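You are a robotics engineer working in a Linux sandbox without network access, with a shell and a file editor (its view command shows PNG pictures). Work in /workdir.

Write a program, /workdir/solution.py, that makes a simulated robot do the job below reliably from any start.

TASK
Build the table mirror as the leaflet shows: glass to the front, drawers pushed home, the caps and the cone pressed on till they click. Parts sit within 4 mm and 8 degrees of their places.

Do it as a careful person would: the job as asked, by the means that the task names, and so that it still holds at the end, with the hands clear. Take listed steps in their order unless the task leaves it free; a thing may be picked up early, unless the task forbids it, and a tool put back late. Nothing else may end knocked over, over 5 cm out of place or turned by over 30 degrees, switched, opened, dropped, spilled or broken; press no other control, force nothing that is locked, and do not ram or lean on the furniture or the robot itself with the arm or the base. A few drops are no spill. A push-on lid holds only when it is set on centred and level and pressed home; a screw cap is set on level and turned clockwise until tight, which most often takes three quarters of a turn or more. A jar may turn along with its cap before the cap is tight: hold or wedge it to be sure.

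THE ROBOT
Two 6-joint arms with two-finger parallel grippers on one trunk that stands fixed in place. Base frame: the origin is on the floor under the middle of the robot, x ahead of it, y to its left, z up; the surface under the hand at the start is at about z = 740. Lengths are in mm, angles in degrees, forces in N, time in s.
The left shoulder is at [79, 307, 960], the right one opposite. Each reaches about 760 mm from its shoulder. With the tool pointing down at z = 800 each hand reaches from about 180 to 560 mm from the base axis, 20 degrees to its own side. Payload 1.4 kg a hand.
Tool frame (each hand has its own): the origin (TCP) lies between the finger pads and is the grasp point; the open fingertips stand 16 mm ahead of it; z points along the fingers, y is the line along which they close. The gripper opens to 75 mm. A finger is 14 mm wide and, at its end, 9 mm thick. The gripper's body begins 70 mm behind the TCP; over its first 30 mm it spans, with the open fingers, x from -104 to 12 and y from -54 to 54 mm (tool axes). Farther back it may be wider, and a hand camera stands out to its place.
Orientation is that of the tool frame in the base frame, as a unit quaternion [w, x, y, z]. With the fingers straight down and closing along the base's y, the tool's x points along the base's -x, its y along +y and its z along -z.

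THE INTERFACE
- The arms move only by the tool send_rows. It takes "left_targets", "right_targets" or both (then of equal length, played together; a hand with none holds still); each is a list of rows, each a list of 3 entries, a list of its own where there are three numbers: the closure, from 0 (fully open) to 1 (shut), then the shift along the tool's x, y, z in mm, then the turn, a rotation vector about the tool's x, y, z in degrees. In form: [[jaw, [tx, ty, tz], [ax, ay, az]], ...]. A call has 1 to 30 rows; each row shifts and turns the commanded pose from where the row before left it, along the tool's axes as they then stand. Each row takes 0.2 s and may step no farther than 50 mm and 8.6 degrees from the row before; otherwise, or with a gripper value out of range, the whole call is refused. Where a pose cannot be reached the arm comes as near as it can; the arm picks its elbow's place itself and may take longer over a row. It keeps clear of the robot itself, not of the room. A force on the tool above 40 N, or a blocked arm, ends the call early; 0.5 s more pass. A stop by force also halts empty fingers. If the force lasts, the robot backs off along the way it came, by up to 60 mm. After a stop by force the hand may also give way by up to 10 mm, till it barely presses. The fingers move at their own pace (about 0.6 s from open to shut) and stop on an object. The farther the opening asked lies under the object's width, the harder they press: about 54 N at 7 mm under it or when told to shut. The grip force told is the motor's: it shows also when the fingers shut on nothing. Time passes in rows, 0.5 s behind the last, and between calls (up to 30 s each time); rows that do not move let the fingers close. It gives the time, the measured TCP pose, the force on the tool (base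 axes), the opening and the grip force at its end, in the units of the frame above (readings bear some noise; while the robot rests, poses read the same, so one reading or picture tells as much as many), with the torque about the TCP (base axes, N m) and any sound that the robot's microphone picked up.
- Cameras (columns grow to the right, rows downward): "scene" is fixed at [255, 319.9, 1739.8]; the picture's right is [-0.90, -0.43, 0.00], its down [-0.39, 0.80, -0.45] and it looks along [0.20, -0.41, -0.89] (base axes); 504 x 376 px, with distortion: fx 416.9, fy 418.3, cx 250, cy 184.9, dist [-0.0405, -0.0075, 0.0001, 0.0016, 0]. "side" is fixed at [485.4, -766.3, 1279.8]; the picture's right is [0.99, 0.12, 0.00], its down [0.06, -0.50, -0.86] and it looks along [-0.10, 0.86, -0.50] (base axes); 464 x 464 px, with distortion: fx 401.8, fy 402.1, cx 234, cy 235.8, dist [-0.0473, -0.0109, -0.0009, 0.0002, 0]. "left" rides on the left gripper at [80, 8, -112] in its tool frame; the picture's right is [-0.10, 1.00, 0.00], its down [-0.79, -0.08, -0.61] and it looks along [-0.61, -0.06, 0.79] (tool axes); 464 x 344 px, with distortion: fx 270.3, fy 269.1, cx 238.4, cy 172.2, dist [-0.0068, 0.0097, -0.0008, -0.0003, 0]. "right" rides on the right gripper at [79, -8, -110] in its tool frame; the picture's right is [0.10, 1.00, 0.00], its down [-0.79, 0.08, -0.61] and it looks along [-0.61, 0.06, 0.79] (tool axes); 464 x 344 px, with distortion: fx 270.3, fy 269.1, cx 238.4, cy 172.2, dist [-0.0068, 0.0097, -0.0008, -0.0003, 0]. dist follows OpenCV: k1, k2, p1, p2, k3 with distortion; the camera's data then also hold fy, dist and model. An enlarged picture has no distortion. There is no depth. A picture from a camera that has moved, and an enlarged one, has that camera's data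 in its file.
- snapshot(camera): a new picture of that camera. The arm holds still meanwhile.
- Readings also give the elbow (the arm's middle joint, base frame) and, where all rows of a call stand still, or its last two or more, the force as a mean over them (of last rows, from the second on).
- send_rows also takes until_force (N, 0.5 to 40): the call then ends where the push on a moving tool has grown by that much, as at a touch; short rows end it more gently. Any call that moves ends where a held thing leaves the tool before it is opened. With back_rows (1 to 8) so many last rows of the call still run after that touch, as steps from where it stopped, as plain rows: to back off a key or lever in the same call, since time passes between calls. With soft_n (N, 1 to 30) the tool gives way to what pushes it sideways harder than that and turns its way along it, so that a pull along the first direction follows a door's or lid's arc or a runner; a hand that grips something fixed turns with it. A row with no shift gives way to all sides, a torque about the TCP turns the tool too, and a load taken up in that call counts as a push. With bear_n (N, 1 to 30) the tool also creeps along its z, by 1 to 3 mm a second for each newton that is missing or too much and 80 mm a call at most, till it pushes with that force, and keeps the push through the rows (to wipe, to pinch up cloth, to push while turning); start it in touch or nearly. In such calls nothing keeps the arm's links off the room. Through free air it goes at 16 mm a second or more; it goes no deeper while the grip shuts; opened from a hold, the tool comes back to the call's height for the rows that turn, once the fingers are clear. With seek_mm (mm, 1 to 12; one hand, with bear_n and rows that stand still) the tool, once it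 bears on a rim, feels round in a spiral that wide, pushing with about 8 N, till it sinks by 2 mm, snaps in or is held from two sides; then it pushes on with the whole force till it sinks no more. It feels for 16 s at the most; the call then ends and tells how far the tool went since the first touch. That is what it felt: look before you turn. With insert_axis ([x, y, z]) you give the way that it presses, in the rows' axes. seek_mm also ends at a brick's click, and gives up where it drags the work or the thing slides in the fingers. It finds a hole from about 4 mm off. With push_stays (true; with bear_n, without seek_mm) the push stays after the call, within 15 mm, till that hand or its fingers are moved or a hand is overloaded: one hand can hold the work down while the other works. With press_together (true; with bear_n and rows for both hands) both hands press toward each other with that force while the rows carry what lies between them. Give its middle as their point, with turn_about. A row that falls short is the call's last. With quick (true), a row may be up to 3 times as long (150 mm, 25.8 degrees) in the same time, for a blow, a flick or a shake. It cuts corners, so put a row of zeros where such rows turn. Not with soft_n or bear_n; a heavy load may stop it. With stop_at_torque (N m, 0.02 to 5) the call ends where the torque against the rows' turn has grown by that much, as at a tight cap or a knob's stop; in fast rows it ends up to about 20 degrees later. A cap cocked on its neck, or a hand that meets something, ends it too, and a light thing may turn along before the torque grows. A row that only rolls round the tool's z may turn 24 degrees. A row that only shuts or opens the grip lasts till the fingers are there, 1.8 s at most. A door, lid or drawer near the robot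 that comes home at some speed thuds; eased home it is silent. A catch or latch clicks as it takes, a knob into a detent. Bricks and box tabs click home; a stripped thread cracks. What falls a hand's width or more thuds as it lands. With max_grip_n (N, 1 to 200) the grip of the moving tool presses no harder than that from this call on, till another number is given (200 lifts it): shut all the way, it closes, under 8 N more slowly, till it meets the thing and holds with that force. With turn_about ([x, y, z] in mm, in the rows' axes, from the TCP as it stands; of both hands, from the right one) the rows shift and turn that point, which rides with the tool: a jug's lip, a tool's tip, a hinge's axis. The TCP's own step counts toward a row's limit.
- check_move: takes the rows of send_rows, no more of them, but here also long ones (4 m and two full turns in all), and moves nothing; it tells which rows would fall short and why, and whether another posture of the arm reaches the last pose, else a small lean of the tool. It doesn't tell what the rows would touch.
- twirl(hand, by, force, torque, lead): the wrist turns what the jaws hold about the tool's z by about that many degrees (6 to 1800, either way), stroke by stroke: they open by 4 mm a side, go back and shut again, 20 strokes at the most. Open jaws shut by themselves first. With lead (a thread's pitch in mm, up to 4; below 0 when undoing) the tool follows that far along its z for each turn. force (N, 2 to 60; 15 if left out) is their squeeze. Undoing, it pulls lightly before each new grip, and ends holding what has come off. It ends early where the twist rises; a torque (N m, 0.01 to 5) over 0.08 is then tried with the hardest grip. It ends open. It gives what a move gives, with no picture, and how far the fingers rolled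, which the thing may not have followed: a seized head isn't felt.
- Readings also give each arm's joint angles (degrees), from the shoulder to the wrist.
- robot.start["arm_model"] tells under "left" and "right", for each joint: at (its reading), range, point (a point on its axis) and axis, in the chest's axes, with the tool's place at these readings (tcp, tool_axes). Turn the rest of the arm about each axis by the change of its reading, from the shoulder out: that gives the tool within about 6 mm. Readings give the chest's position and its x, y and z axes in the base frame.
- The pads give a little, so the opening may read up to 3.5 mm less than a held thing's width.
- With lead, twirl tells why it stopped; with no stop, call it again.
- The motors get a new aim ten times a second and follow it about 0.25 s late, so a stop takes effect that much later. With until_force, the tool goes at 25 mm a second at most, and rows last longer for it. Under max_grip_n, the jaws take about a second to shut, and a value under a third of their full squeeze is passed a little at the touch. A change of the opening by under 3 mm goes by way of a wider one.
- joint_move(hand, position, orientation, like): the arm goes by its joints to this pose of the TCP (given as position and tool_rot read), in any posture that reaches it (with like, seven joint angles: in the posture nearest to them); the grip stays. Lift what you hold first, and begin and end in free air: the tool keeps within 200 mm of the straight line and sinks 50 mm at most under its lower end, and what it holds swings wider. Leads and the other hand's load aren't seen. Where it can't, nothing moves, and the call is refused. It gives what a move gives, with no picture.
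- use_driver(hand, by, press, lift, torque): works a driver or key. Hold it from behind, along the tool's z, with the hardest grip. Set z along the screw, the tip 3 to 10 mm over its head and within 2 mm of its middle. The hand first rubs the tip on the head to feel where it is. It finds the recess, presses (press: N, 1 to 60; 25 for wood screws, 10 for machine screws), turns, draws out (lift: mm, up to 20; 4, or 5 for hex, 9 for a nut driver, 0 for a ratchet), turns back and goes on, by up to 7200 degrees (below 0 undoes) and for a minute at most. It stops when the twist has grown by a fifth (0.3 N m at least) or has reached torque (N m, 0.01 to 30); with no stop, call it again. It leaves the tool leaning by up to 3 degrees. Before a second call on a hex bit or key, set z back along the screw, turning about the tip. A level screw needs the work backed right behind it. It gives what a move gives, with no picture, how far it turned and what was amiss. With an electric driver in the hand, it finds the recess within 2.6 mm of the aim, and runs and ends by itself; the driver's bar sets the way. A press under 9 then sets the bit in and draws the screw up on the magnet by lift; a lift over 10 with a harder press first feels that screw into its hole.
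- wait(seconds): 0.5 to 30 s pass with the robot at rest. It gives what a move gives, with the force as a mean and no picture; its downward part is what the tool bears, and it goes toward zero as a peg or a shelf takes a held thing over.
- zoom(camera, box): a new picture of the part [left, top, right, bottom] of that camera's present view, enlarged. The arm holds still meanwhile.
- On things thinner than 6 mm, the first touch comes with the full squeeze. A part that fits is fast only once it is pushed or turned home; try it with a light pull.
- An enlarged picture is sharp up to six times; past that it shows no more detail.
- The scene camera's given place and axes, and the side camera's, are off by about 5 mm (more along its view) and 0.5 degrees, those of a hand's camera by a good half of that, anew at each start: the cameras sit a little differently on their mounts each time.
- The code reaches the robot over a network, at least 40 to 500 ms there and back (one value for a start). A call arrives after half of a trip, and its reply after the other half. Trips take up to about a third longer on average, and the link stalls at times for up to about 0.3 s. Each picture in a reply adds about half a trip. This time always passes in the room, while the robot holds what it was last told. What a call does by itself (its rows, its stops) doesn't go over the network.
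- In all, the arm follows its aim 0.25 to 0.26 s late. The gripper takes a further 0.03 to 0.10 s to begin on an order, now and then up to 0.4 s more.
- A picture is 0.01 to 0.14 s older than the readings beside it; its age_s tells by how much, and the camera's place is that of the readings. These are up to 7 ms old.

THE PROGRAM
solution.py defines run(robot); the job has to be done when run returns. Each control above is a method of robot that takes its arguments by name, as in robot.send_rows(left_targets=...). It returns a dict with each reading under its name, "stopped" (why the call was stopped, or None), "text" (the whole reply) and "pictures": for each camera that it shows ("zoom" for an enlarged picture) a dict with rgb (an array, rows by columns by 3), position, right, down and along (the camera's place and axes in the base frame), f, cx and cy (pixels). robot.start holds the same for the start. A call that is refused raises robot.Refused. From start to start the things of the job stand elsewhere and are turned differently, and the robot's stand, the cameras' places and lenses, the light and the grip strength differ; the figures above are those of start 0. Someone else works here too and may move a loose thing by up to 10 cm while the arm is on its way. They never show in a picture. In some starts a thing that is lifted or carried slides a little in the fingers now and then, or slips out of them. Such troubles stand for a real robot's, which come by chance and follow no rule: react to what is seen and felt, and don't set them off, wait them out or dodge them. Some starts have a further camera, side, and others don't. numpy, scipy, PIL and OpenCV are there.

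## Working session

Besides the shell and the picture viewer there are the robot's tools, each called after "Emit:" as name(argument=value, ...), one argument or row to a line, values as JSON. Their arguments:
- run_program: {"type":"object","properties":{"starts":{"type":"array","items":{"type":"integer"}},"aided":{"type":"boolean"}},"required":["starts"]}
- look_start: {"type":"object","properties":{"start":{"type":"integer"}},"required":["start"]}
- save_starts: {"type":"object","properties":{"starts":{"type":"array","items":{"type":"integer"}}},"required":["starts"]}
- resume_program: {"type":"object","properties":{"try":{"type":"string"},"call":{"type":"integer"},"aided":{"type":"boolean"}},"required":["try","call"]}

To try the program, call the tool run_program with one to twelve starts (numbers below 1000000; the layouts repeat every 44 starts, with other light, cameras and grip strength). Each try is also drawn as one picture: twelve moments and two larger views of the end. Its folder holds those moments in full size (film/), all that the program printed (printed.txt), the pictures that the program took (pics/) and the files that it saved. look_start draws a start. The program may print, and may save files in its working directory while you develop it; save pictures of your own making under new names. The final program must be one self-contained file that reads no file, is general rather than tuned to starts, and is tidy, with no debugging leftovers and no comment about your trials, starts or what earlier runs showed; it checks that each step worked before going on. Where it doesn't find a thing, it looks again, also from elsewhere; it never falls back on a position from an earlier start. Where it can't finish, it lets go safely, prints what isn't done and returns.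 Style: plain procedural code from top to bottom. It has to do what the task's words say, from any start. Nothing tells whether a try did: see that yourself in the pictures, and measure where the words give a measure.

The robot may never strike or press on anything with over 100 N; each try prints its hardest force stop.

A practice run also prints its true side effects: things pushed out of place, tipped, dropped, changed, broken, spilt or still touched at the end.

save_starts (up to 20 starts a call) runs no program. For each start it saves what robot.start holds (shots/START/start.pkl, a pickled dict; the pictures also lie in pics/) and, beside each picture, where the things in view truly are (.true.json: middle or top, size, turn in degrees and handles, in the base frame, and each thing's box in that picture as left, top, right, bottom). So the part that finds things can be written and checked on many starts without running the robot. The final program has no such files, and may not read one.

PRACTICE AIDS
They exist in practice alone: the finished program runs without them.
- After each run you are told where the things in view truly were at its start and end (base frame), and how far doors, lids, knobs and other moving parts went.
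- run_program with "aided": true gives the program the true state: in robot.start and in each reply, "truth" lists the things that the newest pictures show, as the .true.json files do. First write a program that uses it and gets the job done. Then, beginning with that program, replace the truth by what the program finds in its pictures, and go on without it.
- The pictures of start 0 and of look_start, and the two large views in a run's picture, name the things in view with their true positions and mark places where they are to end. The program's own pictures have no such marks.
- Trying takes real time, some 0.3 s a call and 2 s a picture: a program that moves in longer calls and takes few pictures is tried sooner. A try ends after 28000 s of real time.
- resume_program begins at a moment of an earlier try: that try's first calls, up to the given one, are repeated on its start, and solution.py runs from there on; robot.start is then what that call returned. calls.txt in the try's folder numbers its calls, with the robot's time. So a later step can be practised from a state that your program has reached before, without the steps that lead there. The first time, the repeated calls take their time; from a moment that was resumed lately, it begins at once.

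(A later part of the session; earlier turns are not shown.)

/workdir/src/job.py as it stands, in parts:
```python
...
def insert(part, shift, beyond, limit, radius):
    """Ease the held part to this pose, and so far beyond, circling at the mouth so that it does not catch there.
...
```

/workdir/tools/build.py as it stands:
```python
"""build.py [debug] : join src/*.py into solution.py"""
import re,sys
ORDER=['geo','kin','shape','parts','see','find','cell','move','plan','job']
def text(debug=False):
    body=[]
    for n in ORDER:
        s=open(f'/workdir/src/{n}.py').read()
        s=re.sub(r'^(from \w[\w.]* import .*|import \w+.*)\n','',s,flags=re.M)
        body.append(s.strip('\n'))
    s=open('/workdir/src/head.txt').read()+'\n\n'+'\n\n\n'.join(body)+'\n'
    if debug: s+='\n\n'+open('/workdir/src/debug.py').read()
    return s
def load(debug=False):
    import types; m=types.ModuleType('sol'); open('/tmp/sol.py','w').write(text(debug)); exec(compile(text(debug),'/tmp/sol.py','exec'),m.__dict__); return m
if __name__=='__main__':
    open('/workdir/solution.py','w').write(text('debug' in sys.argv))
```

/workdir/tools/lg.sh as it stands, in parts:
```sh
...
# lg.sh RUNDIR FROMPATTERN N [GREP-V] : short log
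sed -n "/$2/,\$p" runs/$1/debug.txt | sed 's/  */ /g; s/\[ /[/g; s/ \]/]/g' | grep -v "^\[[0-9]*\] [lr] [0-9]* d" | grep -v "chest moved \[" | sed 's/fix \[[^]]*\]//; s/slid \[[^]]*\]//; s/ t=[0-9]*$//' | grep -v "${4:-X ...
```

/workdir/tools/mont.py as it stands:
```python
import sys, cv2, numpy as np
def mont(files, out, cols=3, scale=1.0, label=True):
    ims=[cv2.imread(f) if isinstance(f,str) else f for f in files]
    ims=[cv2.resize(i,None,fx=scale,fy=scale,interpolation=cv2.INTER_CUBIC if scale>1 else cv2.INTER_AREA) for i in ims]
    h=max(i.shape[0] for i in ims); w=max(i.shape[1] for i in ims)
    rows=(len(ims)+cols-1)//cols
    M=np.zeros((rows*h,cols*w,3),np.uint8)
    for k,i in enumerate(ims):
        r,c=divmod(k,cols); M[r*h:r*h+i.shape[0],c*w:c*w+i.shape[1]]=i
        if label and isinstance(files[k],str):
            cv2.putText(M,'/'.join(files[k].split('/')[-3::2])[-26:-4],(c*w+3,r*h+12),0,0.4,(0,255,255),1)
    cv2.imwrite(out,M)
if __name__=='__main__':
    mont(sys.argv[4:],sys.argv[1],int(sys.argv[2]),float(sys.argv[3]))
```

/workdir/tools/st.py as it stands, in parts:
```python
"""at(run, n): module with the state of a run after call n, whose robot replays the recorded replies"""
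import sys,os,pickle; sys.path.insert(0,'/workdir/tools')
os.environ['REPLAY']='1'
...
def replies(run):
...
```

```bash
cd /workdir && (OMP_NUM_THREADS=1 timeout 500 python3 tools/t_plan.py 41 129 16 21 > /tmp/a.txt 2>&1 & OMP_NUM_THREADS=1 timeout 500 python3 tools/t_plan.py 85 173 22 38 > /tmp/b.txt 2>&1; wait); cut -c1-900 /tmp/a.txt /tmp/b.txt
```

```text
41 ches:Rp24c1 >@(425,-10,-90) dish:Rp-24c4 >@(294,-47,105) dish:Lp22c4 >@(455,140,75) ches:Lp12c21 >@(371,-34,-150) purp:Lp0c7 > purp:Lp12c7 /r1 pink:Lp0c4 > pink:Lp30c0 /l1 gree:Lp-12c2 > gree:Lp24c1 /r1 cone:Rp12c0 dish:Lp12c0 post:Rp24c0 post:Rp24c0 mirr:Rp15l0c0 cap :Rp12c1 cap :Rp22c0 [The mirror is built.] 42s n546
129 ches:Rp24c1 >@(425,-10,-90) dish:Rp-24c4 >@(294,-47,105) dish:Lp22c4 >@(455,140,75) ches:Lp12c21 >@(371,-34,-150) purp:Rp0c7 > purp:Lp12c7 /r1 pink:Lp0c4 > pink:Lp30c0 /l1 gree:Lp-12c2 > gree:Lp24c1 /l1 cone:Rp12c0 dish:Lp12c0 post:Rp24c0 post:Rp24c0 mirr:Rp15l0c0 cap :Rp12c1 cap :Rp22c0 [The mirror is built.] 33s n554
16 dish:Rp22c5 >@(343,189,60) ches:Rp12c28 >@(397,39,-90) purp:Rp42c7 > purp:Rp12c7 /l2 gree:Lp-12c7 > gree:Rp12c7 /l2 pink:Lp15c7 > pink:Lp12c7 /r2 cone:Lp37c6 dish:Lp12c0 post:Lp24c0 post:Rp24c0 mirr:Rp30l0c0 cap :Rp-12c1 cap :Lp-12c1 [The mirror is built.] 32s n499
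21 dish:Lp12c5 >@(471,201,-94) ches:Lp12c19 >@(378,69,-144) purp:Lp15c8 > purp:Lp12c7 /l1 pink:Lp30c0 /l1 gree:Lp15c1 > gree:Lp30c0 /l1 cone:Rp-5c3 dish:Lp12c0 post:Lp24c0 post:Rp24c0 mirr:Rp30l0c0 cap :Lp-5c1 cap :Lp-12c1 [The mirror is built.] 35s n485
85 ches:Rp24c1 >@(425,-10,-90) dish:Rp-24c4 >@(295,-47,90) dish:Lp12c4 >@(455,140,75) ches:Rp12c20 >@(371,-34,-150) purp:Lp0c7 > purp:Lp12c7 /r1 pink:Lp0c4 > pink:Lp30c0 /l1 gree:Lp0c2 > gree:Lp30c1 /l1 cone:Rp12c0 dish:Lp12c0 post:Rp24c0 post:Rp24c0 mirr:Rp15l0c0 cap :Rp12c1 cap :Rp22c0 [The mirror is built.] 39s n548
173 ches:Rp24c1 >@(425,-10,-90) dish:Rp-24c4 >@(294,-47,105) dish:Rp12c2 >@(245,-100,90) ches:Lp12c21 >@(371,14,-150) purp:Lp0c9 > purp:Lp12c8 /l2 pink:Lp15c3 > pink:Lp30c0 /l1 gree:Lp-12c2 > gree:Lp24c1 /l1 cone:Rp12c0 dish:Lp-5c1 post:Rp24c0 post:Rp24c0 mirr:Rp15l0c0 cap :Rp12c0 cap :Rp22c0 [The mirror is built.] 29s n549
22 dish:Lp12c1 >@(454,73,-90) ches:Rp12c26 >@(370,-101,-140) purp:Lp0c18 /l3 pink:Lp30c0 /l1 gree:Lp-12c2 > gree:Rp24c1 /l1 cone:Rp12c1 dish:Lp12c0 post:Rp24c0 post:Rp24c0 mirr:Rp15l0c0 cap :Rp12c0 cap :Rp12c0 [The mirror is built.] 38s n462
38 ches:Lp24c14 >@(462,29,-90) pink:Lp24c0 /r1 gree:Lp15c2 > gree:Lp24c2 /r1 purp:Lp15c0 > purp:Rp24c1 /l1 cone:Rp12c0 dish:Lp-12c7 post:Lp36c1 post:Rp24c0 mirr:Rp45l0c0 cap :Rp22c0 cap :Lp22c0 [The mirror is built.] 14s n453
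```

```bash
cd /workdir && python3 tools/build.py debug && cp -r src v/src_054
```

```text
(no output)
```

Emit:
run_program(
  starts=[41,85,129,173,349,16,109,66],
  aided=true,
)

```text
start 41: the program ran to its end; ended at 1873 s after 893 calls; force stops 0; side effects: none; picture: runs/054_start41/film.png
truly, at the start (base frame, mm): cream drawer chest middle [415.0, -30.0, 785.0], turned 34.0 degrees; green mini drawer middle [263.0, 215.0, 765.0], turned -90.0 degrees; pink mini drawer middle [423.0, 235.0, 765.0], turned -117.0 degrees; purple mini drawer middle [263.0, 125.0, 765.0], turned -90.0 degrees; gold mirror post middle [345.0, -205.0, 805.0], turned -90.0 degrees; gold mirror post middle [345.0, -285.0, 805.0], turned -90.0 degrees; round pink mirror middle [435.0, -245.0, 812.0], turned -90.0 degrees; blue earring dish middle [179.0, -16.0, 754.0], turned 78.0 degrees; white post cap middle [245.0, -180.0, 759.0], turned -90.0 degrees; white post cap middle [257.0, -228.0, 759.0], turned -68.0 degrees; yellow ring cone middle [245.0, -300.0, 773.0], turned -90.0 degrees; wooden parts stand middle [390.0, -245.0, 781.0], turned -90.0 degrees; green felt board middle [335.0, -40.0, 744.0], turned -90.0 degrees; folded lilac t-shirt middle [369.0, -534.0, 769.0], turned -89.0 degrees; folded lilac t-shirt middle [386.0, -529.0, 749.0], turned -91.0 degrees; table mirror leaflet middle [668.0, -79.0, 873.0], turned -85.0 degrees
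truly, at the end (base frame, mm): cream drawer chest middle [361.0, -74.0, 785.0], turned -150.0 degrees; green mini drawer middle [413.0, -36.0, 777.0], turned -148.0 degrees; pink mini drawer middle [358.0, -68.0, 777.0], turned -149.0 degrees; purple mini drawer middle [304.0, -100.0, 777.0], turned -150.0 degrees; gold mirror post middle [310.0, -134.0, 853.0], turned -150.0 degrees; gold mirror post middle [438.0, -59.0, 853.0], turned -150.0 degrees; round pink mirror middle [373.0, -98.0, 885.0], turned -150.0 degrees; blue earring dish middle [386.0, -37.0, 808.0], turned 61.0 degrees; white post cap middle [310.0, -134.0, 910.0], turned -178.0 degrees; white post cap middle [438.0, -59.0, 910.0], turned 24.0 degrees; yellow ring cone middle [307.0, -80.0, 825.0], turned -60.0 degrees; folded lilac t-shirt middle [369.0, -534.0, 769.0], turned -89.0 degrees; wooden parts stand middle [390.0, -245.0, 781.0], turned -90.0 degrees; white washing basket middle [428.0, 442.0, 785.0], turned -180.0 degrees; folded lilac t-shirt middle [386.0, -529.0, 749.0], turned -91.0 degrees; lilac t-shirt middle [451.0, 451.0, 788.0]
Trouble: the chest is not seen where it was
Trouble: the hand met something on its way to the pink drawer
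Trouble: the hand met something on its way to the pink drawer
Trouble: the hand met something on its way to the pink drawer
Trouble: the hand met something on its way to the pink drawer
Trouble: the hand met something on its way to the pink drawer
Trouble: the purple drawer cannot be put there as it lies in the fingers
Trouble: the purple drawer cannot be put there as it lies in the fingers
Trouble: the purple drawer cannot be put there as it lies in the fingers
Trouble: the purple drawer cannot be put there as it lies in the fingers
Trouble: the purple drawer has left the fingers
Trouble: the purple drawer cannot be put there as it lies in the fingers
Trouble: the purple drawer cannot be put there as it lies in the fingers
Trouble: the purple drawer cannot be put there as it lies in the fingers
Trouble: the purple drawer cannot be put there as it lies in the fingers
The mirror is built.

start 85: the program ran to its end; ended at 911 s after 444 calls; force stops 0; side effects: none; picture: runs/054_start85/film.png
truly, at the start (base frame, mm): cream drawer chest middle [415.0, -30.0, 785.0], turned 34.0 degrees; green mini drawer middle [263.0, 215.0, 765.0], turned -90.0 degrees; pink mini drawer middle [423.0, 235.0, 765.0], turned -117.0 degrees; purple mini drawer middle [263.0, 125.0, 765.0], turned -90.0 degrees; gold mirror post middle [345.0, -205.0, 805.0], turned -90.0 degrees; gold mirror post middle [345.0, -285.0, 805.0], turned -90.0 degrees; round pink mirror middle [435.0, -245.0, 812.0], turned -90.0 degrees; blue earring dish middle [179.0, -16.0, 754.0], turned 78.0 degrees; white post cap middle [245.0, -180.0, 759.0], turned -90.0 degrees; white post cap middle [257.0, -228.0, 759.0], turned -68.0 degrees; yellow ring cone middle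 [245.0, -300.0, 773.0], turned -90.0 degrees; wooden parts stand middle [390.0, -245.0, 781.0], turned -90.0 degrees; green felt board middle [335.0, -40.0, 744.0], turned -90.0 degrees; folded lilac t-shirt middle [369.0, -534.0, 769.0], turned -89.0 degrees; folded lilac t-shirt middle [386.0, -529.0, 749.0], turned -91.0 degrees; table mirror leaflet middle [668.0, -79.0, 873.0], turned -85.0 degrees
truly, at the end (base frame, mm): cream drawer chest middle [370.0, -35.0, 785.0], turned -140.0 degrees; green mini drawer middle [253.0, 199.0, 765.0], turned -90.0 degrees; pink mini drawer middle [423.0, 235.0, 765.0], turned -117.0 degrees; purple mini drawer middle [346.0, 110.0, 765.0], turned -90.0 degrees; gold mirror post middle [345.0, -205.0, 805.0], turned -90.0 degrees; gold mirror post middle [345.0, -285.0, 805.0], turned -90.0 degrees; round pink mirror middle [435.0, -245.0, 812.0], turned -90.0 degrees; blue earring dish middle [456.0, 139.0, 756.0], turned 48.0 degrees; white post cap middle [245.0, -180.0, 759.0], turned -90.0 degrees; white post cap middle [257.0, -228.0, 759.0], turned -68.0 degrees; yellow ring cone middle [245.0, -300.0, 773.0], turned -90.0 degrees; folded lilac t-shirt middle [369.0, -534.0, 769.0], turned -89.0 degrees; wooden parts stand middle [390.0, -245.0, 781.0], turned -90.0 degrees; white washing basket middle [425.0, 440.0, 785.0], turned 180.0 degrees; folded lilac t-shirt middle [386.0, -529.0, 749.0], turned -91.0 degrees; lilac t-shirt middle [448.0, 448.0, 788.0]
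Trouble: the green drawer cannot be brought to its place
Trouble: the purple drawer faces the other way
Trouble: the purple drawer cannot be put there as it lies in the fingers
Trouble: the purple drawer cannot be put there as it lies in the fingers
Trouble: the purple drawer cannot be put there as it lies in the fingers
Trouble: the purple drawer cannot be put there as it lies in the fingers
Trouble: the purple drawer cannot be put there as it lies in the fingers
Trouble: the purple drawer cannot be put there as it lies in the fingers
Trouble: the purple drawer cannot be put there as it lies in the fingers
Trouble: the purple drawer cannot be put there as it lies in the fingers
Trouble: the purple drawer cannot be put there as it lies in the fingers
Trouble: the purple drawer cannot be put there as it lies in the fingers
Not done: mirror, post 1, post 2, green drawer, pink drawer, purple drawer, dish, cone, cap 1, cap 2

start 129: the program ran to its end; ended at 1139 s after 655 calls; force stops 0; side effects: none; picture: runs/054_start129/film.png
truly, at the start (base frame, mm): cream drawer chest middle [415.0, -30.0, 785.0], turned 34.0 degrees; green mini drawer middle [263.0, 215.0, 765.0], turned -90.0 degrees; pink mini drawer middle [423.0, 235.0, 765.0], turned -117.0 degrees; purple mini drawer middle [263.0, 125.0, 765.0], turned -90.0 degrees; gold mirror post middle [345.0, -205.0, 805.0], turned -90.0 degrees; gold mirror post middle [345.0, -285.0, 805.0], turned -90.0 degrees; round pink mirror middle [435.0, -245.0, 812.0], turned -90.0 degrees; blue earring dish middle [179.0, -16.0, 754.0], turned 78.0 degrees; white post cap middle [245.0, -180.0, 759.0], turned -90.0 degrees; white post cap middle [257.0, -228.0, 759.0], turned -68.0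 degrees; yellow ring cone middle [245.0, -300.0, 773.0], turned -90.0 degrees; wooden parts stand middle [390.0, -245.0, 781.0], turned -90.0 degrees; green felt board middle [335.0, -40.0, 744.0], turned -90.0 degrees; folded lilac t-shirt middle [369.0, -534.0, 769.0], turned -89.0 degrees; folded lilac t-shirt middle [386.0, -529.0, 749.0], turned -91.0 degrees; table mirror leaflet middle [668.0, -78.0, 873.0], turned -85.0 degrees
truly, at the end (base frame, mm): cream drawer chest middle [372.0, -61.0, 785.0], turned -150.0 degrees; green mini drawer middle [424.0, -21.0, 777.0], turned -150.0 degrees; pink mini drawer middle [368.0, -55.0, 777.0], turned -150.0 degrees; purple mini drawer middle [312.0, -88.0, 777.0], turned -150.0 degrees; gold mirror post middle [449.0, -46.0, 853.0], turned -150.0 degrees; gold mirror post middle [320.0, -121.0, 853.0], turned 30.0 degrees; round pink mirror middle [384.0, -84.0, 885.0], turned -150.0 degrees; blue earring dish middle [396.0, -24.0, 808.0], turned -102.0 degrees; white post cap middle [321.0, -120.0, 910.0], turned -165.0 degrees; white post cap middle [448.0, -46.0, 910.0], turned -113.0 degrees; yellow ring cone middle [317.0, -67.0, 825.0], turned 90.0 degrees; folded lilac t-shirt middle [369.0, -534.0, 769.0], turned -89.0 degrees; wooden parts stand middle [390.0, -245.0, 781.0], turned -90.0 degrees; white washing basket middle [425.0, 440.0, 785.0], turned -180.0 degrees; lilac t-shirt middle [447.0, 448.0, 788.0]; folded lilac t-shirt middle [386.0, -529.0, 749.0], turned -91.0 degrees
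Trouble: the purple drawer is not seen where it was
Trouble: the right hand came too near the trunk or the other arm
Trouble: the hand met something on its way to the pink drawer
Trouble: the cap 2 is not seen where it was
The mirror is built.

start 173: the program ran to its end; ended at 890 s after 529 calls; force stops 0; side effects: none; picture: runs/054_start173/film.png
truly, at the start (base frame, mm): cream drawer chest middle [415.0, -30.0, 785.0], turned 34.0 degrees; green mini drawer middle [263.0, 215.0, 765.0], turned -90.0 degrees; pink mini drawer middle [423.0, 235.0, 765.0], turned -117.0 degrees; purple mini drawer middle [263.0, 125.0, 765.0], turned -90.0 degrees; gold mirror post middle [345.0, -205.0, 805.0], turned -90.0 degrees; gold mirror post middle [345.0, -285.0, 805.0], turned -90.0 degrees; round pink mirror middle [435.0, -245.0, 812.0], turned -90.0 degrees; blue earring dish middle [179.0, -16.0, 754.0], turned 78.0 degrees; white post cap middle [245.0, -180.0, 759.0], turned -90.0 degrees; white post cap middle [257.0, -228.0, 759.0], turned -68.0 degrees; yellow ring cone middle [245.0, -300.0, 773.0], turned -90.0 degrees; wooden parts stand middle [390.0, -245.0, 781.0], turned -90.0 degrees; green felt board middle [335.0, -40.0, 744.0], turned -90.0 degrees; folded lilac t-shirt middle [369.0, -534.0, 769.0], turned -89.0 degrees; folded lilac t-shirt middle [386.0, -529.0, 749.0], turned -91.0 degrees; table mirror leaflet middle [668.0, -79.0, 873.0], turned -85.0 degrees
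truly, at the end (base frame, mm): cream drawer chest middle [427.0, -44.0, 785.0], turned -89.0 degrees; green mini drawer middle [419.0, 19.0, 777.0], turned -89.0 degrees; pink mini drawer middle [420.0, -44.0, 777.0], turned -89.0 degrees; purple mini drawer middle [420.0, -108.0, 777.0], turned -90.0 degrees; gold mirror post middle [454.0, -118.0, 853.0], turned -89.0 degrees; gold mirror post middle [451.0, 31.0, 853.0], turned -89.0 degrees; round pink mirror middle [453.0, -44.0, 885.0], turned -89.0 degrees; blue earring dish middle [406.0, -4.0, 808.0], turned -42.0 degrees; white post cap middle [454.0, -118.0, 910.0], turned -89.0 degrees; white post cap middle [451.0, 30.0, 910.0], turned -83.0 degrees; yellow ring cone middle [405.0, -94.0, 825.0], turned 0.0 degrees; folded lilac t-shirt middle [369.0, -534.0, 769.0], turned -89.0 degrees; wooden parts stand middle [390.0, -245.0, 781.0], turned -90.0 degrees; white washing basket middle [425.0, 442.0, 785.0], turned 180.0 degrees; folded lilac t-shirt middle [386.0, -529.0, 749.0], turned -91.0 degrees; lilac t-shirt middle [448.0, 450.0, 788.0]
The mirror is built.

start 349: the program ran to its end; ended at 987 s after 552 calls; force stops 0; side effects: none; picture: runs/054_start349/film.png
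truly, at the start (base frame, mm): cream drawer chest middle [415.0, -30.0, 785.0], turned 34.0 degrees; green mini drawer middle [263.0, 215.0, 765.0], turned -90.0 degrees; pink mini drawer middle [423.0, 235.0, 765.0], turned -117.0 degrees; purple mini drawer middle [263.0, 125.0, 765.0], turned -90.0 degrees; gold mirror post middle [345.0, -205.0, 805.0], turned -90.0 degrees; gold mirror post middle [345.0, -285.0, 805.0], turned -90.0 degrees; round pink mirror middle [435.0, -245.0, 812.0], turned -90.0 degrees; blue earring dish middle [179.0, -16.0, 754.0], turned 78.0 degrees; white post cap middle [245.0, -180.0, 759.0], turned -90.0 degrees; white post cap middle [257.0, -228.0, 759.0], turned -68.0 degrees; yellow ring cone middle [245.0, -300.0, 773.0], turned -90.0 degrees; wooden parts stand middle [390.0, -245.0, 781.0], turned -90.0 degrees; green felt board middle [335.0, -40.0, 744.0], turned -90.0 degrees; folded lilac t-shirt middle [369.0, -534.0, 769.0], turned -89.0 degrees; folded lilac t-shirt middle [386.0, -529.0, 749.0], turned -91.0 degrees; table mirror leaflet middle [668.0, -78.0, 873.0], turned -85.0 degrees
truly, at the end (base frame, mm): cream drawer chest middle [426.0, -40.0, 785.0], turned -90.0 degrees; green mini drawer middle [419.0, 25.0, 777.0], turned -90.0 degrees; pink mini drawer middle [420.0, -40.0, 777.0], turned -90.0 degrees; purple mini drawer middle [420.0, -104.0, 777.0], turned -90.0 degrees; gold mirror post middle [452.0, 34.0, 853.0], turned -90.0 degrees; gold mirror post middle [453.0, -114.0, 853.0], turned 90.0 degrees; round pink mirror middle [452.0, -40.0, 885.0], turned -90.0 degrees; blue earring dish middle [407.0, -1.0, 808.0], turned -27.0 degrees; white post cap middle [453.0, -114.0, 910.0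], turned -89.0 degrees; white post cap middle [452.0, 34.0, 910.0], turned -83.0 degrees; yellow ring cone middle [405.0, -90.0, 825.0], turned 0.0 degrees; folded lilac t-shirt middle [369.0, -534.0, 769.0], turned -89.0 degrees; wooden parts stand middle [390.0, -245.0, 781.0], turned -90.0 degrees; white washing basket middle [425.0, 441.0, 785.0], turned -180.0 degrees; lilac t-shirt middle [448.0, 449.0, 788.0]; folded lilac t-shirt middle [386.0, -529.0, 749.0], turned -91.0 degrees
Trouble: the pink drawer has left the fingers
The mirror is built.

start 16: the program ran to its end; ended at 973 s after 521 calls; force stops 0; side effects: none; picture: runs/054_start16/film.png
truly, at the start (base frame, mm): cream drawer chest middle [307.0, 34.0, 785.0], turned 1.0 degrees; green mini drawer middle [242.0, 265.0, 765.0], turned -90.0 degrees; pink mini drawer middle [389.0, 264.0, 765.0], turned -90.0 degrees; purple mini drawer middle [237.0, 162.0, 765.0], turned 19.0 degrees; gold mirror post middle [322.0, -156.0, 805.0], turned -90.0 degrees; gold mirror post middle [322.0, -236.0, 805.0], turned -90.0 degrees; round pink mirror middle [412.0, -196.0, 812.0], turned -90.0 degrees; blue earring dish middle [462.0, -41.0, 756.0], turned -94.0 degrees; white post cap middle [222.0, -130.0, 759.0], turned -90.0 degrees; white post cap middle [222.0, -190.0, 759.0], turned -90.0 degrees; yellow ring cone middle [222.0, -250.0, 773.0], turned -90.0 degrees; green felt board middle [313.0, 9.0, 744.0], turned -90.0 degrees; wooden parts stand middle [367.0, -196.0, 781.0], turned -90.0 degrees; table mirror leaflet middle [633.0, 14.0, 873.0], turned -82.0 degrees; folded lilac t-shirt middle [369.0, -484.0, 769.0], turned -89.0 degrees; folded lilac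 t-shirt middle [386.0, -479.0, 749.0], turned -91.0 degrees
truly, at the end (base frame, mm): cream drawer chest middle [405.0, 25.0, 785.0], turned -91.0 degrees; green mini drawer middle [398.0, 89.0, 777.0], turned -91.0 degrees; pink mini drawer middle [398.0, 26.0, 777.0], turned -91.0 degrees; purple mini drawer middle [397.0, -39.0, 777.0], turned -90.0 degrees; gold mirror post middle [432.0, 99.0, 853.0], turned -91.0 degrees; gold mirror post middle [430.0, -50.0, 853.0], turned -91.0 degrees; round pink mirror middle [431.0, 24.0, 885.0], turned -91.0 degrees; blue earring dish middle [386.0, 64.0, 808.0], turned -55.0 degrees; white post cap middle [430.0, -50.0, 910.0], turned -166.0 degrees; white post cap middle [432.0, 99.0, 910.0], turned -31.0 degrees; yellow ring cone middle [382.0, -25.0, 825.0], turned 119.0 degrees; folded lilac t-shirt middle [369.0, -484.0, 769.0], turned -89.0 degrees; folded lilac t-shirt middle [386.0, -479.0, 749.0], turned -91.0 degrees; wooden parts stand middle [367.0, -196.0, 781.0], turned -90.0 degrees; white washing basket middle [425.0, 490.0, 785.0], turned 180.0 degrees; lilac t-shirt middle [448.0, 498.0, 788.0]
Trouble: the green drawer has left the fingers
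Trouble: the cone cannot be put there as it lies in the fingers
The mirror is built.

start 109: the program ran to its end; ended at 1005 s after 527 calls; force stops 0; side effects: none; picture: runs/054_start109/film.png
truly, at the start (base frame, mm): cream drawer chest middle [378.0, 11.0, 785.0], turned -28.0 degrees; green mini drawer middle [284.0, 289.0, 765.0], turned -94.0 degrees; pink mini drawer middle [431.0, 279.0, 765.0], turned -94.0 degrees; purple mini drawer middle [278.0, 199.0, 765.0], turned -94.0 degrees; gold mirror post middle [339.0, -136.0, 805.0], turned -94.0 degrees; gold mirror post middle [333.0, -216.0, 805.0], turned -94.0 degrees; round pink mirror middle [426.0, -182.0, 812.0], turned -94.0 degrees; blue earring dish middle [482.0, 175.0, 756.0], turned -153.0 degrees; white post cap middle [240.0, -104.0, 759.0], turned -94.0 degrees; white post cap middle [236.0, -164.0, 759.0], turned -94.0 degrees; yellow ring cone middle [239.0, -214.0, 773.0], turned 4.0 degrees; wooden parts stand middle [381.0, -179.0, 781.0], turned -94.0 degrees; green felt board middle [339.0, 30.0, 744.0], turned -94.0 degrees; folded lilac t-shirt middle [369.0, -484.0, 769.0], turned -89.0 degrees; folded lilac t-shirt middle [386.0, -479.0, 749.0], turned -91.0 degrees; table mirror leaflet middle [669.0, -46.0, 873.0], turned -95.0 degrees
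truly, at the end (base frame, mm): cream drawer chest middle [377.0, 44.0, 785.0], turned -154.0 degrees; green mini drawer middle [432.0, 79.0, 777.0], turned -155.0 degrees; pink mini drawer middle [374.0, 51.0, 777.0], turned -155.0 degrees; purple mini drawer middle [317.0, 23.0, 777.0], turned -154.0 degrees; gold mirror post middle [322.0, -12.0, 854.0], turned 26.0 degrees; gold mirror post middle [455.0, 53.0, 853.0], turned -154.0 degrees; round pink mirror middle [389.0, 21.0, 885.0], turned -154.0 degrees; blue earring dish middle [405.0, 80.0, 808.0], turned 67.0 degrees; white post cap middle [323.0, -12.0, 910.0], turned 112.0 degrees; white post cap middle [455.0, 53.0, 910.0], turned -9.0 degrees; yellow ring cone middle [323.0, 42.0, 825.0], turned 2.0 degrees; folded lilac t-shirt middle [369.0, -484.0, 769.0], turned -89.0 degrees; folded lilac t-shirt middle [386.0, -479.0, 749.0], turned -91.0 degrees; white washing basket middle [425.0, 490.0, 785.0], turned 180.0 degrees; lilac t-shirt middle [448.0, 498.0, 788.0]; wooden parts stand middle [381.0, -179.0, 781.0], turned -94.0 degrees
The mirror is built.

start 66: the program ran to its end; ended at 891 s after 544 calls; force stops 0; side effects: none; picture: runs/054_start66/film.png
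truly, at the start (base frame, mm): cream drawer chest middle [394.0, -105.0, 785.0], turned 171.0 degrees; green mini drawer middle [263.0, 148.0, 765.0], turned -90.0 degrees; pink mini drawer middle [410.0, 148.0, 765.0], turned -90.0 degrees; purple mini drawer middle [263.0, 58.0, 765.0], turned -90.0 degrees; gold mirror post middle [344.0, -272.0, 805.0], turned -90.0 degrees; gold mirror post middle [344.0, -352.0, 805.0], turned -90.0 degrees; round pink mirror middle [434.0, -312.0, 812.0], turned -90.0 degrees; blue earring dish middle [394.0, 33.0, 756.0], turned 135.0 degrees; white post cap middle [244.0, -247.0, 759.0], turned -90.0 degrees; white post cap middle [244.0, -307.0, 759.0], turned -90.0 degrees; yellow ring cone middle [244.0, -367.0, 773.0], turned -90.0 degrees; lilac t-shirt middle [447.0, 348.0, 788.0]; white washing basket middle [425.0, 340.0, 785.0], turned -180.0 degrees; wooden parts stand middle [389.0, -312.0, 781.0], turned -90.0 degrees; green felt board middle [334.0, -107.0, 744.0], turned -90.0 degrees; folded lilac t-shirt middle [369.0, -634.0, 769.0], turned -89.0 degrees
truly, at the end (base frame, mm): cream drawer chest middle [370.0, -87.0, 785.0], turned -150.0 degrees; green mini drawer middle [421.0, -50.0, 777.0], turned -150.0 degrees; pink mini drawer middle [366.0, -82.0, 777.0], turned -150.0 degrees; purple mini drawer middle [311.0, -114.0, 777.0], turned -150.0 degrees; gold mirror post middle [319.0, -147.0, 853.0], turned -150.0 degrees; gold mirror post middle [447.0, -73.0, 853.0], turned 30.0 degrees; round pink mirror middle [383.0, -110.0, 885.0], turned -150.0 degrees; blue earring dish middle [394.0, -51.0, 808.0], turned 75.0 degrees; white post cap middle [319.0, -147.0, 910.0], turned -105.0 degrees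; white post cap middle [447.0, -73.0, 910.0], turned -105.0 degrees; yellow ring cone middle [315.0, -93.0, 825.0], turned -62.0 degrees; wooden parts stand middle [389.0, -312.0, 781.0], turned -90.0 degrees; white washing basket middle [425.0, 340.0, 785.0], turned -180.0 degrees; lilac t-shirt middle [447.0, 348.0, 788.0]; green felt board middle [334.0, -107.0, 744.0], turned -90.0 degrees; folded lilac t-shirt middle [369.0, -634.0, 769.0], turned -89.0 degrees
Trouble: the left hand came too near the trunk or the other arm
Trouble: the left hand came too near the trunk or the other arm
Trouble: the left hand has no free way
The mirror is built.
```

```bash
cd /workdir; for r in 054_start85 054_start41; do echo == $r; grep -v "^\[[0-9]*\]   [lr] " runs/$r/debug.txt | grep -E "TAKE|TROUBLE|PUT_DOWN|SET_CHEST|PUSH_HOME" | cut -c1-120 | head -62 | awk '{printf "%s | ", $0} END {print ""}' | sed 's/ t=[0-9]*//g; s/cannot be put there as it lies in the fingers/CBP/g; s/ drawer//g'; done
```

```text
== 054_start85
[32] SET_CHEST | [32] TAKE chest right pitch 24 w 22.4 cost 0.6 | [41] PUT_DOWN | [53] TAKE dish right pitch -32 w 44.18902160278375 cost 5.7 | [61] PUT_DOWN | [76] TAKE dish left pitch 12 w 44.2 cost 1.8 | [87] PUT_DOWN | [99] TAKE chest left pitch 12 w 22.4 cost 28.2 | [108] PUT_DOWN | [119] TAKE green right pitch 30 w 3 cost 6.4 | [128] PUT_DOWN | [139] TROUBLE the green cannot be brought to its place | [149] SET_CHEST | [149] TAKE purple right pitch 0 w 3 cost 23.9 | [152] TROUBLE the purple faces the other way | [160] SET_CHEST | [160] TAKE chest left pitch 12 w 22.4 cost 26.3 | [168] PUT_DOWN | [179] TAKE purple right pitch 15 w 3 cost 19.7 | [190] PUT_DOWN | [201] TAKE purple left pitch 0 w 58 cost 17.7 | [216] TROUBLE the purple CBP | [226] SET_CHEST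 | [226] PUT_DOWN | [237] TAKE purple left pitch 0 w 58 cost 18.1 | [248] TROUBLE the purple CBP | [256] SET_CHEST | [259] TROUBLE the purple CBP | [267] SET_CHEST | [267] PUT_DOWN | [281] TAKE purple left pitch 0 w 58 cost 19.9 | [292] TROUBLE the purple CBP | [300] SET_CHEST | [303] TROUBLE the purple CBP | [311] SET_CHEST | [314] TROUBLE the purple CBP | [322] SET_CHEST | [322] PUT_DOWN | [333] TAKE purple left pitch 0 w 58 cost 20.4 | [344] TROUBLE the purple CBP | [352] SET_CHEST | [352] PUT_DOWN | [363] TAKE purple left pitch 0 w 58 cost 18.3 | [374] TROUBLE the purple CBP | [382] SET_CHEST | [382] PUT_DOWN | [393] TAKE purple left pitch 0 w 58 cost 18.1 | [404] TROUBLE the purple CBP | [412] SET_CHEST | [415] TROUBLE the purple CBP | [423] PUT_DOWN | 
== 054_start41
[32] SET_CHEST | [32] TAKE chest right pitch 12 w 22.4 cost 0.6 | [40] PUT_DOWN | [52] TAKE dish left pitch -24 w 44.18902160278375 cost 3.6 | [68] PUT_DOWN | [83] TAKE dish left pitch 12 w 44.2 cost 2.3 | [91] PUT_DOWN | [102] TAKE chest left pitch 12 w 22.4 cost 24.1 | [104] TROUBLE the chest is not seen where it was | [114] SET_CHEST | [114] TAKE chest right pitch 24 w 22.4 cost 27.9 | [122] PUT_DOWN | [136] TAKE pink left pitch 0 w 3 cost 4.5 | [144] TROUBLE the hand met something on its way to the pink | [162] SET_CHEST | [162] TAKE pink left pitch 0 w 3 cost 5.3 | [168] TROUBLE the hand met something on its way to the pink | [186] SET_CHEST | [186] TAKE pink left pitch 0 w 3 cost 5.1 | [192] TROUBLE the hand met something on its way to the pink | [210] SET_CHEST | [210] TAKE pink left pitch 0 w 3 cost 5.1 | [216] TROUBLE the hand met something on its way to the pink | [234] SET_CHEST | [234] TAKE pink left pitch 18 w 58 cost 6.9 | [238] TROUBLE the hand met something on its way to the pink | [255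] SET_CHEST | [255] TAKE pink left pitch 30 w 3 cost 5.0 | [264] PUT_DOWN | [275] TAKE pink left pitch 36 w 58 cost 1.3 | [306] PUSH_HOME pink | [318] TAKE green left pitch -12 w 58 cost 4.3 | [326] PUT_DOWN | [337] TAKE green left pitch 30 w 58 cost 0.9 | [384] PUSH_HOME green | [397] TAKE purple left pitch -12 w 58 cost 14.2 | [406] PUT_DOWN | [417] TAKE purple left pitch 6 w 58 cost 14.7 | [429] TROUBLE the purple CBP | [440] SET_CHEST | [444] TROUBLE the purple CBP | [455] SET_CHEST | [459] TROUBLE the purple CBP | [468] SET_CHEST | [471] TROUBLE the purple CBP | [479] SET_CHEST | [479] PUT_DOWN | [490] TAKE purple left pitch 0 w 58 cost 17.5 | [499] TROUBLE the purple has left the fingers | [513] SET_CHEST | [513] TAKE purple left pitch 6 w 58 cost 17.1 | [524] TROUBLE the purple CBP | [532] SET_CHEST | [532] PUT_DOWN | [543] TAKE purple left pitch 6 w 58 cost 16.0 | [554] TROUBLE the purple CBP | [562] SET_CHEST | [565] TROUBLE the purple CBP | [573] SET_CHEST | [573] PUT_DOWN | [584] TAKE purple left pitch 6 w 58 cost 15.9 | [595] TROUBLE the purple CBP | 
```

```bash
cd /workdir && for r in 054_start129 054_start66 054_start173 054_start349; do echo == $r; grep -v "^\[[0-9]*\]   [lr] " runs/$r/debug.txt | grep -E "TAKE|TROUBLE|PUT_DOWN|SET_CHEST|PUSH_HOME" | cut -c1-120 | head -36 | awk '{printf "%s | ", $0} END {print ""}' | sed 's/ t=[0-9]*//g; s/cannot be put there as it lies in the fingers/CBP/g; s/ drawer//g'; done
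```

```text
== 054_start129
[30] SET_CHEST | [30] TAKE chest right pitch 12 w 22.4 cost 0.5 | [38] PUT_DOWN | [50] TAKE dish right pitch -32 w 44.18902160278375 cost 5.7 | [60] PUT_DOWN | [75] TAKE dish left pitch 12 w 44.2 cost 2.8 | [86] PUT_DOWN | [97] TAKE chest right pitch 12 w 22.4 cost 20.5 | [106] PUT_DOWN | [117] TAKE purple left pitch 0 w 58 cost 7.8 | [120] TROUBLE the purple is not seen where it was | [132] SET_CHEST | [132] TAKE chest left pitch 12 w 22.4 cost 24.9 | [141] PUT_DOWN | [152] TAKE purple right pitch 15 w 3 cost 10.5 | [162] PUT_DOWN | [173] TAKE purple left pitch 12 w 58 cost 8.3 | [211] PUSH_HOME purple | [213] TROUBLE the right hand came too near the trunk or the other arm | [220] SET_CHEST | [220] PUSH_HOME purple | [231] TAKE pink left pitch 0 w 3 cost 3.6 | [237] TROUBLE the hand met something on its way to the pink | [253] SET_CHEST | [253] TAKE pink left pitch 0 w 3 cost 3.6 | [263] PUT_DOWN | [274] TAKE pink left pitch 36 w 58 cost 0.8 | [310] PUSH_HOME pink | [322] TAKE green left pitch 0 w 58 cost 1.5 | [330] PUT_DOWN | [341] TAKE green left pitch 30 w 58 cost 0.2 | [377] PUSH_HOME green | [391] TAKE cone right pitch 12 w 23.8 cost 0.7 | [421] TAKE dish left pitch 12 w 44.2 cost 0.0 | [460] TAKE post 1 right pitch 24 w 13.8 cost 0.0 | [490] TAKE post 2 right pitch 24 w 13.8 cost 0.0 | 
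== 054_start66
[32] SET_CHEST | [32] TAKE dish left pitch 12 w 44.2 cost 5.7 | [41] PUT_DOWN | [52] TAKE chest right pitch 12 w 22.4 cost 19.2 | [62] PUT_DOWN | [73] TAKE purple left pitch 0 w 58 cost 7.0 | [84] PUT_DOWN | [95] TAKE purple left pitch 12 w 58 cost 6.8 | [132] PUSH_HOME purple | [145] TAKE pink left pitch 30 w 58 cost 0.2 | [176] PUSH_HOME pink | [188] TAKE green left pitch -12 w 58 cost 1.8 | [197] PUT_DOWN | [208] TAKE green left pitch 24 w 58 cost 1.2 | [249] PUSH_HOME green | [261] TAKE cone right pitch 12 w 23.8 cost 3.0 | [290] TAKE dish left pitch 12 w 44.2 cost 0.0 | [329] TAKE post 1 right pitch 24 w 13.8 cost 0.0 | [361] TAKE post 2 right pitch 24 w 13.8 cost 0.0 | [374] TROUBLE the left hand came too near the trunk or the other arm | [384] SET_CHEST | [387] TROUBLE the left hand came too near the trunk or the other arm | [397] SET_CHEST | [418] TAKE mirror right pitch 15 w 9.8 cost 0.0 | [455] TAKE cap 1 left pitch 30 w 26.6 cost 2.3 | [488] TAKE cap 2 left pitch 44 w 26.6 cost 2.8 | [498] TROUBLE the left hand has no free way | 
== 054_start173
[32] SET_CHEST | [32] TAKE chest right pitch 12 w 22.4 cost 0.5 | [40] PUT_DOWN | [52] TAKE dish right pitch -24 w 44.18902160278375 cost 4.8 | [63] PUT_DOWN | [78] TAKE dish left pitch 12 w 44.2 cost 1.4 | [89] PUT_DOWN | [100] TAKE pink left pitch 12 w 58 cost 9.3 | [133] PUSH_HOME pink | [146] TAKE purple right pitch 0 w 58 cost 6.3 | [154] PUT_DOWN | [165] TAKE purple right pitch 12 w 58 cost 6.2 | [196] PUSH_HOME purple | [208] TAKE green left pitch 0 w 58 cost 5.9 | [217] PUT_DOWN | [228] TAKE green right pitch 12 w 58 cost 6.2 | [265] PUSH_HOME green | [278] TAKE cone right pitch 12 w 23.8 cost 0.8 | [315] TAKE dish left pitch 12 w 44.2 cost 0.0 | [349] TAKE post 1 right pitch 24 w 13.8 cost 0.0 |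 [386] TAKE post 2 right pitch 24 w 13.8 cost 0.0 | [416] TAKE mirror right pitch 30 w 9.8 cost 0.0 | [453] TAKE cap 2 right pitch 12 w 26.6 cost 0.8 | [484] TAKE cap 1 right pitch 22 w 26.6 cost 0.4 | 
== 054_start349
[32] SET_CHEST | [32] TAKE chest right pitch 12 w 22.4 cost 0.5 | [40] PUT_DOWN | [55] TAKE dish right pitch -32 w 44.18902160278375 cost 4.2 | [66] PUT_DOWN | [81] TAKE dish left pitch 12 w 44.2 cost 1.7 | [92] PUT_DOWN | [103] TAKE pink left pitch 12 w 58 cost 9.3 | [113] TROUBLE the pink has left the fingers | [128] SET_CHEST | [128] TAKE pink left pitch 12 w 58 cost 9.8 | [164] PUSH_HOME pink | [177] TAKE green left pitch 0 w 58 cost 8.2 | [186] PUT_DOWN | [197] TAKE green left pitch 12 w 58 cost 6.6 | [228] PUSH_HOME green | [242] TAKE purple left pitch 0 w 58 cost 6.2 | [251] PUT_DOWN | [262] TAKE purple left pitch 12 w 58 cost 6.6 | [298] PUSH_HOME purple | [310] TAKE cone right pitch 12 w 23.8 cost 0.7 | [344] TAKE dish left pitch 12 w 44.2 cost 0.0 | [373] TAKE post 1 right pitch 24 w 13.8 cost 0.0 | [409] TAKE post 2 right pitch 24 w 13.8 cost 0.0 | [441] TAKE mirror right pitch 30 w 9.8 cost 0.0 | [480] TAKE cap 2 right pitch 12 w 26.6 cost 0.7 | [511] TAKE cap 1 right pitch 22 w 26.6 cost 0.4 | 
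```

```bash
cd /workdir && awk -F'[][]' '$2>=136 && $2<=146' runs/054_start41/debug.txt | cut -c1-230 | head -40; echo; awk -F'[][]' '$2>=234 && $2<=239' runs/054_start41/debug.txt | cut -c1-230 | head -20; echo; awk -F'[][]' '$2>=231 && $2<=238' runs/054_start129/debug.txt | cut -c1-230 | head -20
```

```text
[136] LOOK r chest found fix [-0.  -1.2  0.6] m 1032/1433 0.74(0.76,0.95,252)
[136]    chest moved [ 0.8 -0.9  0.   0.   0.   0.5] est [362.2 -79.2 785. ] y-149.6 t0.0 true [361.0, -74.0, 785.0] y-150.0 t0
[136] NEXT_STEP t=250
[136] BRING pink drawer t=251
[136] TAKE pink drawer left pitch 0 w 3 cost 4.5 t=253
[137]   r 19 d[-174.3 -387.9  115.5]  p[ 150.9 -365.6  998.5] F[-0.5  0.1 -1.7] gap 32.1 
[138]   l 30 d[ -54.  -250.3 -169.4]  p[456.9 216.2 826.1] F[ 0.1  0.2 -0.3] gap 22.8 
[139]   l 1 d[ 9.7 -6.1 -5.7]  p[468.  211.  821.3] F[ 1.3  0.1 -0.1] gap 22.8 
[141] LOOK l pink drawer found fix [ 0.4  0.2 -0. ] m 841/1063 0.52(0.67,0.68,230) 0.50(0.65,0.66,230) 0.41(0.69,0.42,231)
[141]    pink drawer moved [ 1.9 -0.2  0.4 -0.1 -0.2 -0. ] inchest [-190.  -264.2    0.4] r[ 0.3  0.4 32.7] err [-0.6  3.2  0.7] ttilt 0
[142]   l 6 d[  1.3   0.6 -39. ] {'until_force': 18} p[469.4 211.  783.6] F[-0.8  0.2  0.6] gap 22.8 
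[143] LOOK l pink drawer found fix [ 0.4 -0.9  0.3] m 327/483
[143]    pink drawer moved [ 0.2  0.4  0.2  0.   0.  -0. ] inchest [-190.3 -264.5    0.6] r[ 0.3  0.4 32.6] err [-0.9  2.9  0.9] ttilt 0
[144]   l 2 d[-0.   1.7 -8.3]  p[469.  212.3 780.5] F[-0.4 -2.1 14.1] gap 22.8 
[144] TROUBLE the hand met something on its way to the pink drawer
[144] RECOVER t=264
[145]   r 0 d0 {'seconds': 1.0} p[ 150.8 -365.5  998.3] F[-0.6  0.3  0.7] gap 32.1 
[146]   l 1 d[0. 0. 0.]  p[469.2 212.6 780.7] F[ 0.3 -1.2 16.1] gap 22.8 

[234] LOOK l board found fix [-1.8 -1.   0.5] m 712/1023
[234] SEEK pink drawer 2 0.53(0.63,0.76,500) 0.43(0.59,0.61,470) 0.49(0.59,0.75,332) 0.50(0.61,0.73,378) 0.15(0.29,0.32,526) 0.16(0.20,0.73,461) 0.48(0.60,0.73,376) 0.11(0.14,0.68,406) 0.13(0.16,0.71,478) 0.15(0.25,0.45,480) 0.14(
[234] SET_CHEST t=447
[234] NEXT_STEP t=454
[234] BRING pink drawer t=454
[234] TAKE pink drawer left pitch 18 w 58 cost 6.9 t=454
[235]   l 3 d[ 14.6 -11.5 -45.4]  p[377.3 261.2 832.1] F[0.4 0.6 0.3] gap 75.1 
[237] LOOK l pink drawer found fix [-0.1  1.5 -0.3] m 711/922 0.52(0.62,0.76,176) 0.49(0.60,0.75,174) 0.42(0.52,0.71,159)
[237]    pink drawer moved [ 0.6  1.1  0.  -0.2 -0.3 -0. ] inchest [-190.3 -269.8    0.1] r[ 0.1  0.3 33. ] err [-0.1 -0.6  0.2] ttilt 0
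[238]   l 8 d[ 17.4  -8.1 -56.4] {'until_force': 18} p[391.8 259.6 794.7] F[1.9 0.4 2.7] gap 75.1 {'stopped': "stopped in row 8 (left hand): the force on the tool changed by as much as was asked; the commanded pose now lies on the
[238] TROUBLE the hand met something on its way to the pink drawer
[238] RECOVER t=466
[239]   r 0 d0 {'seconds': 1.0} p[ 156.7 -365.7  996.3] F[0.2 0.4 0.8] gap 75.0 

[231] LOOK l chest found fix [ 0.2  1.  -0.3] m 1086/1319 0.68(0.76,0.85,380)
[231]    chest moved [0.4 0.2 0.  0.  0.  0.1] est [370.7 -58.7 785. ] y-149.9 t0.0 true [371.0, -61.0, 785.0] y-150.0 t0
[231] MEASURE purple drawer True 0.75(0.81,0.91,55) off [0.4 0.6 0. ] inchest [ 64.5 -45.4  12.1] r[-0.  -0.   0.3] err [-0.2 -0.6  0.1] ttilt 0
[231] NEXT_STEP t=428
[231] BRING pink drawer t=429
[231] TAKE pink drawer left pitch 0 w 3 cost 3.6 t=430
[232]   l 12 d[214.3 134.3 -98.4]  p[469.8 210.  823.2] F[ 0.8 -1.7  0.1] gap 22.7 
[234] LOOK l pink drawer found fix [ 1.5 -2.1 -0.4] m 915/1057 0.61(0.77,0.71,211) 0.58(0.75,0.69,212) 0.48(0.77,0.47,212)
[234]    pink drawer moved [ 1.7 -0.4  1.  -0.6  0.4 -0.2] inchest [-174.  -261.9    1.1] r[-0.2  0.2 32.7] err [-1.2  0.5  1. ] ttilt 0
[235]   l 6 d[ -0.1   2.  -40.8] {'until_force': 18} p[469.  213.  783.6] F[-0.9 -0.6  0.2] gap 22.7 
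[236] LOOK l pink drawer found fix [-0.1 -1.2  0.2] m 390/503
[236]    pink drawer moved [-0.2  0.4  0.4  0.   0.   0. ] inchest [-174.  -262.3    1.4] r[-0.2  0.2 32.8] err [-1.2  0.   1.4] ttilt 0
[237]   l 2 d[ 0.4  0.5 -8. ]  p[468.2 212.7 780.4] F[-1.6  0.3 14.4] gap 23.0 
[237] TROUBLE the hand met something on its way to the pink drawer
[237] RECOVER t=436
[238]   r 0 d0 {'seconds': 1.0} p[ 154.7 -366.9  999.2] F[ 0.1 -0.5  0.8] gap 0.0 
```

```bash
cd /workdir && ls runs/054_start41/dbg | awk 'NR<400' | grep -E "^(0?14[0-9]|0?23[4-9])" ; ls runs/054_start41/pics | grep -E "^0?(14[0-5]|23[5-9])" ; sed -n '138,146p;236,240p' runs/054_start41/calls.txt | cut -c1-250; python3 - <<'E'
import sys; sys.path.insert(0,'/workdir/tools')
from st import *
R=replies('054_start41')
for n in (142,144,146,238):
    print(n,R[n][2]['text'][:900].replace('\n',' '))
E
```

```text
0141.jpg
0143.jpg
0234.jpg
0234e.jpg
0237.jpg
140_zoom.json
140_zoom.png
143_right.json
143_right.png
144_zoom.json
144_zoom.png
235_zoom.json
235_zoom.png
236_zoom.json
236_zoom.png
237_zoom.json
237_zoom.png
239_right.json
239_right.png
138 309.2 s send_rows
139 310.3 s send_rows
140 310.6 s snapshot
141 311.6 s zoom
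142 314.6 s send_rows
143 314.9 s snapshot
144 316.9 s send_rows
145 318.8 s wait
146 319.8 s send_rows
236 546.4 s snapshot
237 547.4 s zoom
238 551.0 s send_rows
239 552.9 s wait
240 553.9 s send_rows
142 clock: 314.6 left_position: [469.4, 211.0, 783.6] left_tool_rot: [-0.014, 0.858, 0.514, -0.005] left_force: [-0.8, 0.2, 0.6] left_moment: [0.0, 0.0, 0.0] left_finger_gap: 22.8 left_gripper_force: 0.1 left_joint angles: [18.4, 42.9, 0.0, 91.9, 46.8, 90.6, -99.6] left_elbow: [249.1, 236.2, 1152.9] right_position: [150.8, -365.5, 998.3] right_tool_rot: [0.0, 0.306, 0.952, -0.003] right_force: [0.9, -0.5, 0.6] right_moment: [0.0, 0.02, 0.02] right_finger_gap: 32.1 right_gripper_force: 0.1 right_joint angles: [-35.4, -25.4, 0.0, 120.0, 85.3, 90.3, 0.1] right_elbow: [-15.1, -243.2, 1198.0] left joints allow a turn about the tool's z of: [10.0, -220.0] chest position: [-0.1, 0.1, 959.9] chest axes: [[1.0, 0.0, 0.0], [0.0, 1.0, 0.0], [0.0, 0.0, 1.0]]
144 clock: 316.9 left_position: [469.0, 212.3, 780.5] left_tool_rot: [-0.012, 0.857, 0.515, -0.001] left_force: [-0.4, -2.1, 14.1] left_moment: [-0.28, 0.39, 0.04] left_finger_gap: 22.8 left_gripper_force: 0.2 left_joint angles: [18.3, 42.8, 0.0, 92.9, 45.5, 90.8, -99.6] left_elbow: [246.4, 235.2, 1154.3] right_position: [150.8, -365.5, 998.3] right_tool_rot: [0.0, 0.306, 0.952, -0.003] right_force: [-0.3, 0.3, 0.3] right_moment: [-0.02, 0.0, 0.0] right_finger_gap: 32.1 right_gripper_force: 0.1 right_joint angles: [-35.4, -25.4, 0.0, 120.0, 85.3, 90.3, 0.1] right_elbow: [-15.1, -243.2, 1198.0] left joints allow a turn about the tool's z of: [10.0, -220.0] chest position: [-0.3, -0.0, 959.9] chest axes: [[1.0, 0.0, 0.0002], [0.0, 1.0, 0.0001], [-0.0002, -0.0001, 1.0]]
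146 clock: 319.8 left_position: [469.2, 212.6, 780.7] left_tool_rot: [-0.012, 0.857, 0.515, 0.0] left_force: [0.3, -1.2, 16.1] left_mean force: [-0.68, -1.18, 14.28] left_moment: [-0.28, 0.42, 0.0] left_finger_gap: 22.8 left_gripper_force: 0.0 left_joint angles: [18.3, 42.8, 0.0, 92.9, 45.4, 90.9, -99.6] left_elbow: [246.4, 235.2, 1154.3] right_position: [150.8, -365.5, 998.3] right_tool_rot: [0.0, 0.306, 0.952, -0.003] right_force: [0.0, -0.4, 0.4] right_mean force: [0.04, -0.21, 0.07] right_moment: [-0.03, -0.02, -0.01] right_finger_gap: 32.1 right_gripper_force: 0.0 right_joint angles: [-35.4, -25.4, 0.0, 120.0, 85.3, 90.3, 0.1] right_elbow: [-15.1, -243.2, 1198.0] left joints allow a turn about the tool's z of: [10.0, -220.0] chest position: [-0.3, -0.0, 959.9] chest axes: [[1.0, 0.0, 0.0002], [0.0, 1.0, 0.0001], [-0.0002, -0.0001, 1.0]]
238 clock: 551.0 left_position: [391.8, 259.6, 794.7] left_tool_rot: [0.139, 0.237, 0.962, -0.012] left_force: [1.9, 0.4, 2.7] left_moment: [0.19, 0.02, 0.02] left_finger_gap: 75.1 left_gripper_force: 0.0 left_joint angles: [8.0, 22.2, 0.0, 122.9, 19.2, 87.1, -19.3] left_elbow: [179.7, 285.0, 1205.2] right_position: [156.7, -365.7, 996.3] right_tool_rot: [0.003, 0.299, 0.954, 0.0] right_force: [-0.6, 0.2, 0.0] right_moment: [0.0, 0.01, 0.01] right_finger_gap: 75.0 right_gripper_force: 0.0 right_joint angles: [-34.5, -24.6, 0.0, 119.9, 84.4, 89.9, 0.3] right_elbow: [-13.3, -250.4, 1198.5] left joints allow a turn about the tool's z of: [100.0, -140.0] chest position: [-0.1, 0.1, 959.9] chest axes: [[1.0, 0.0, 0.0], [0.0, 1.0, 0.0], [0.0, 0.0, 1.0]] stopped in row 8 (left hand): the force on the tool changed by as much as was asked; the commanded pose now lies on the row's line, as far along a
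```

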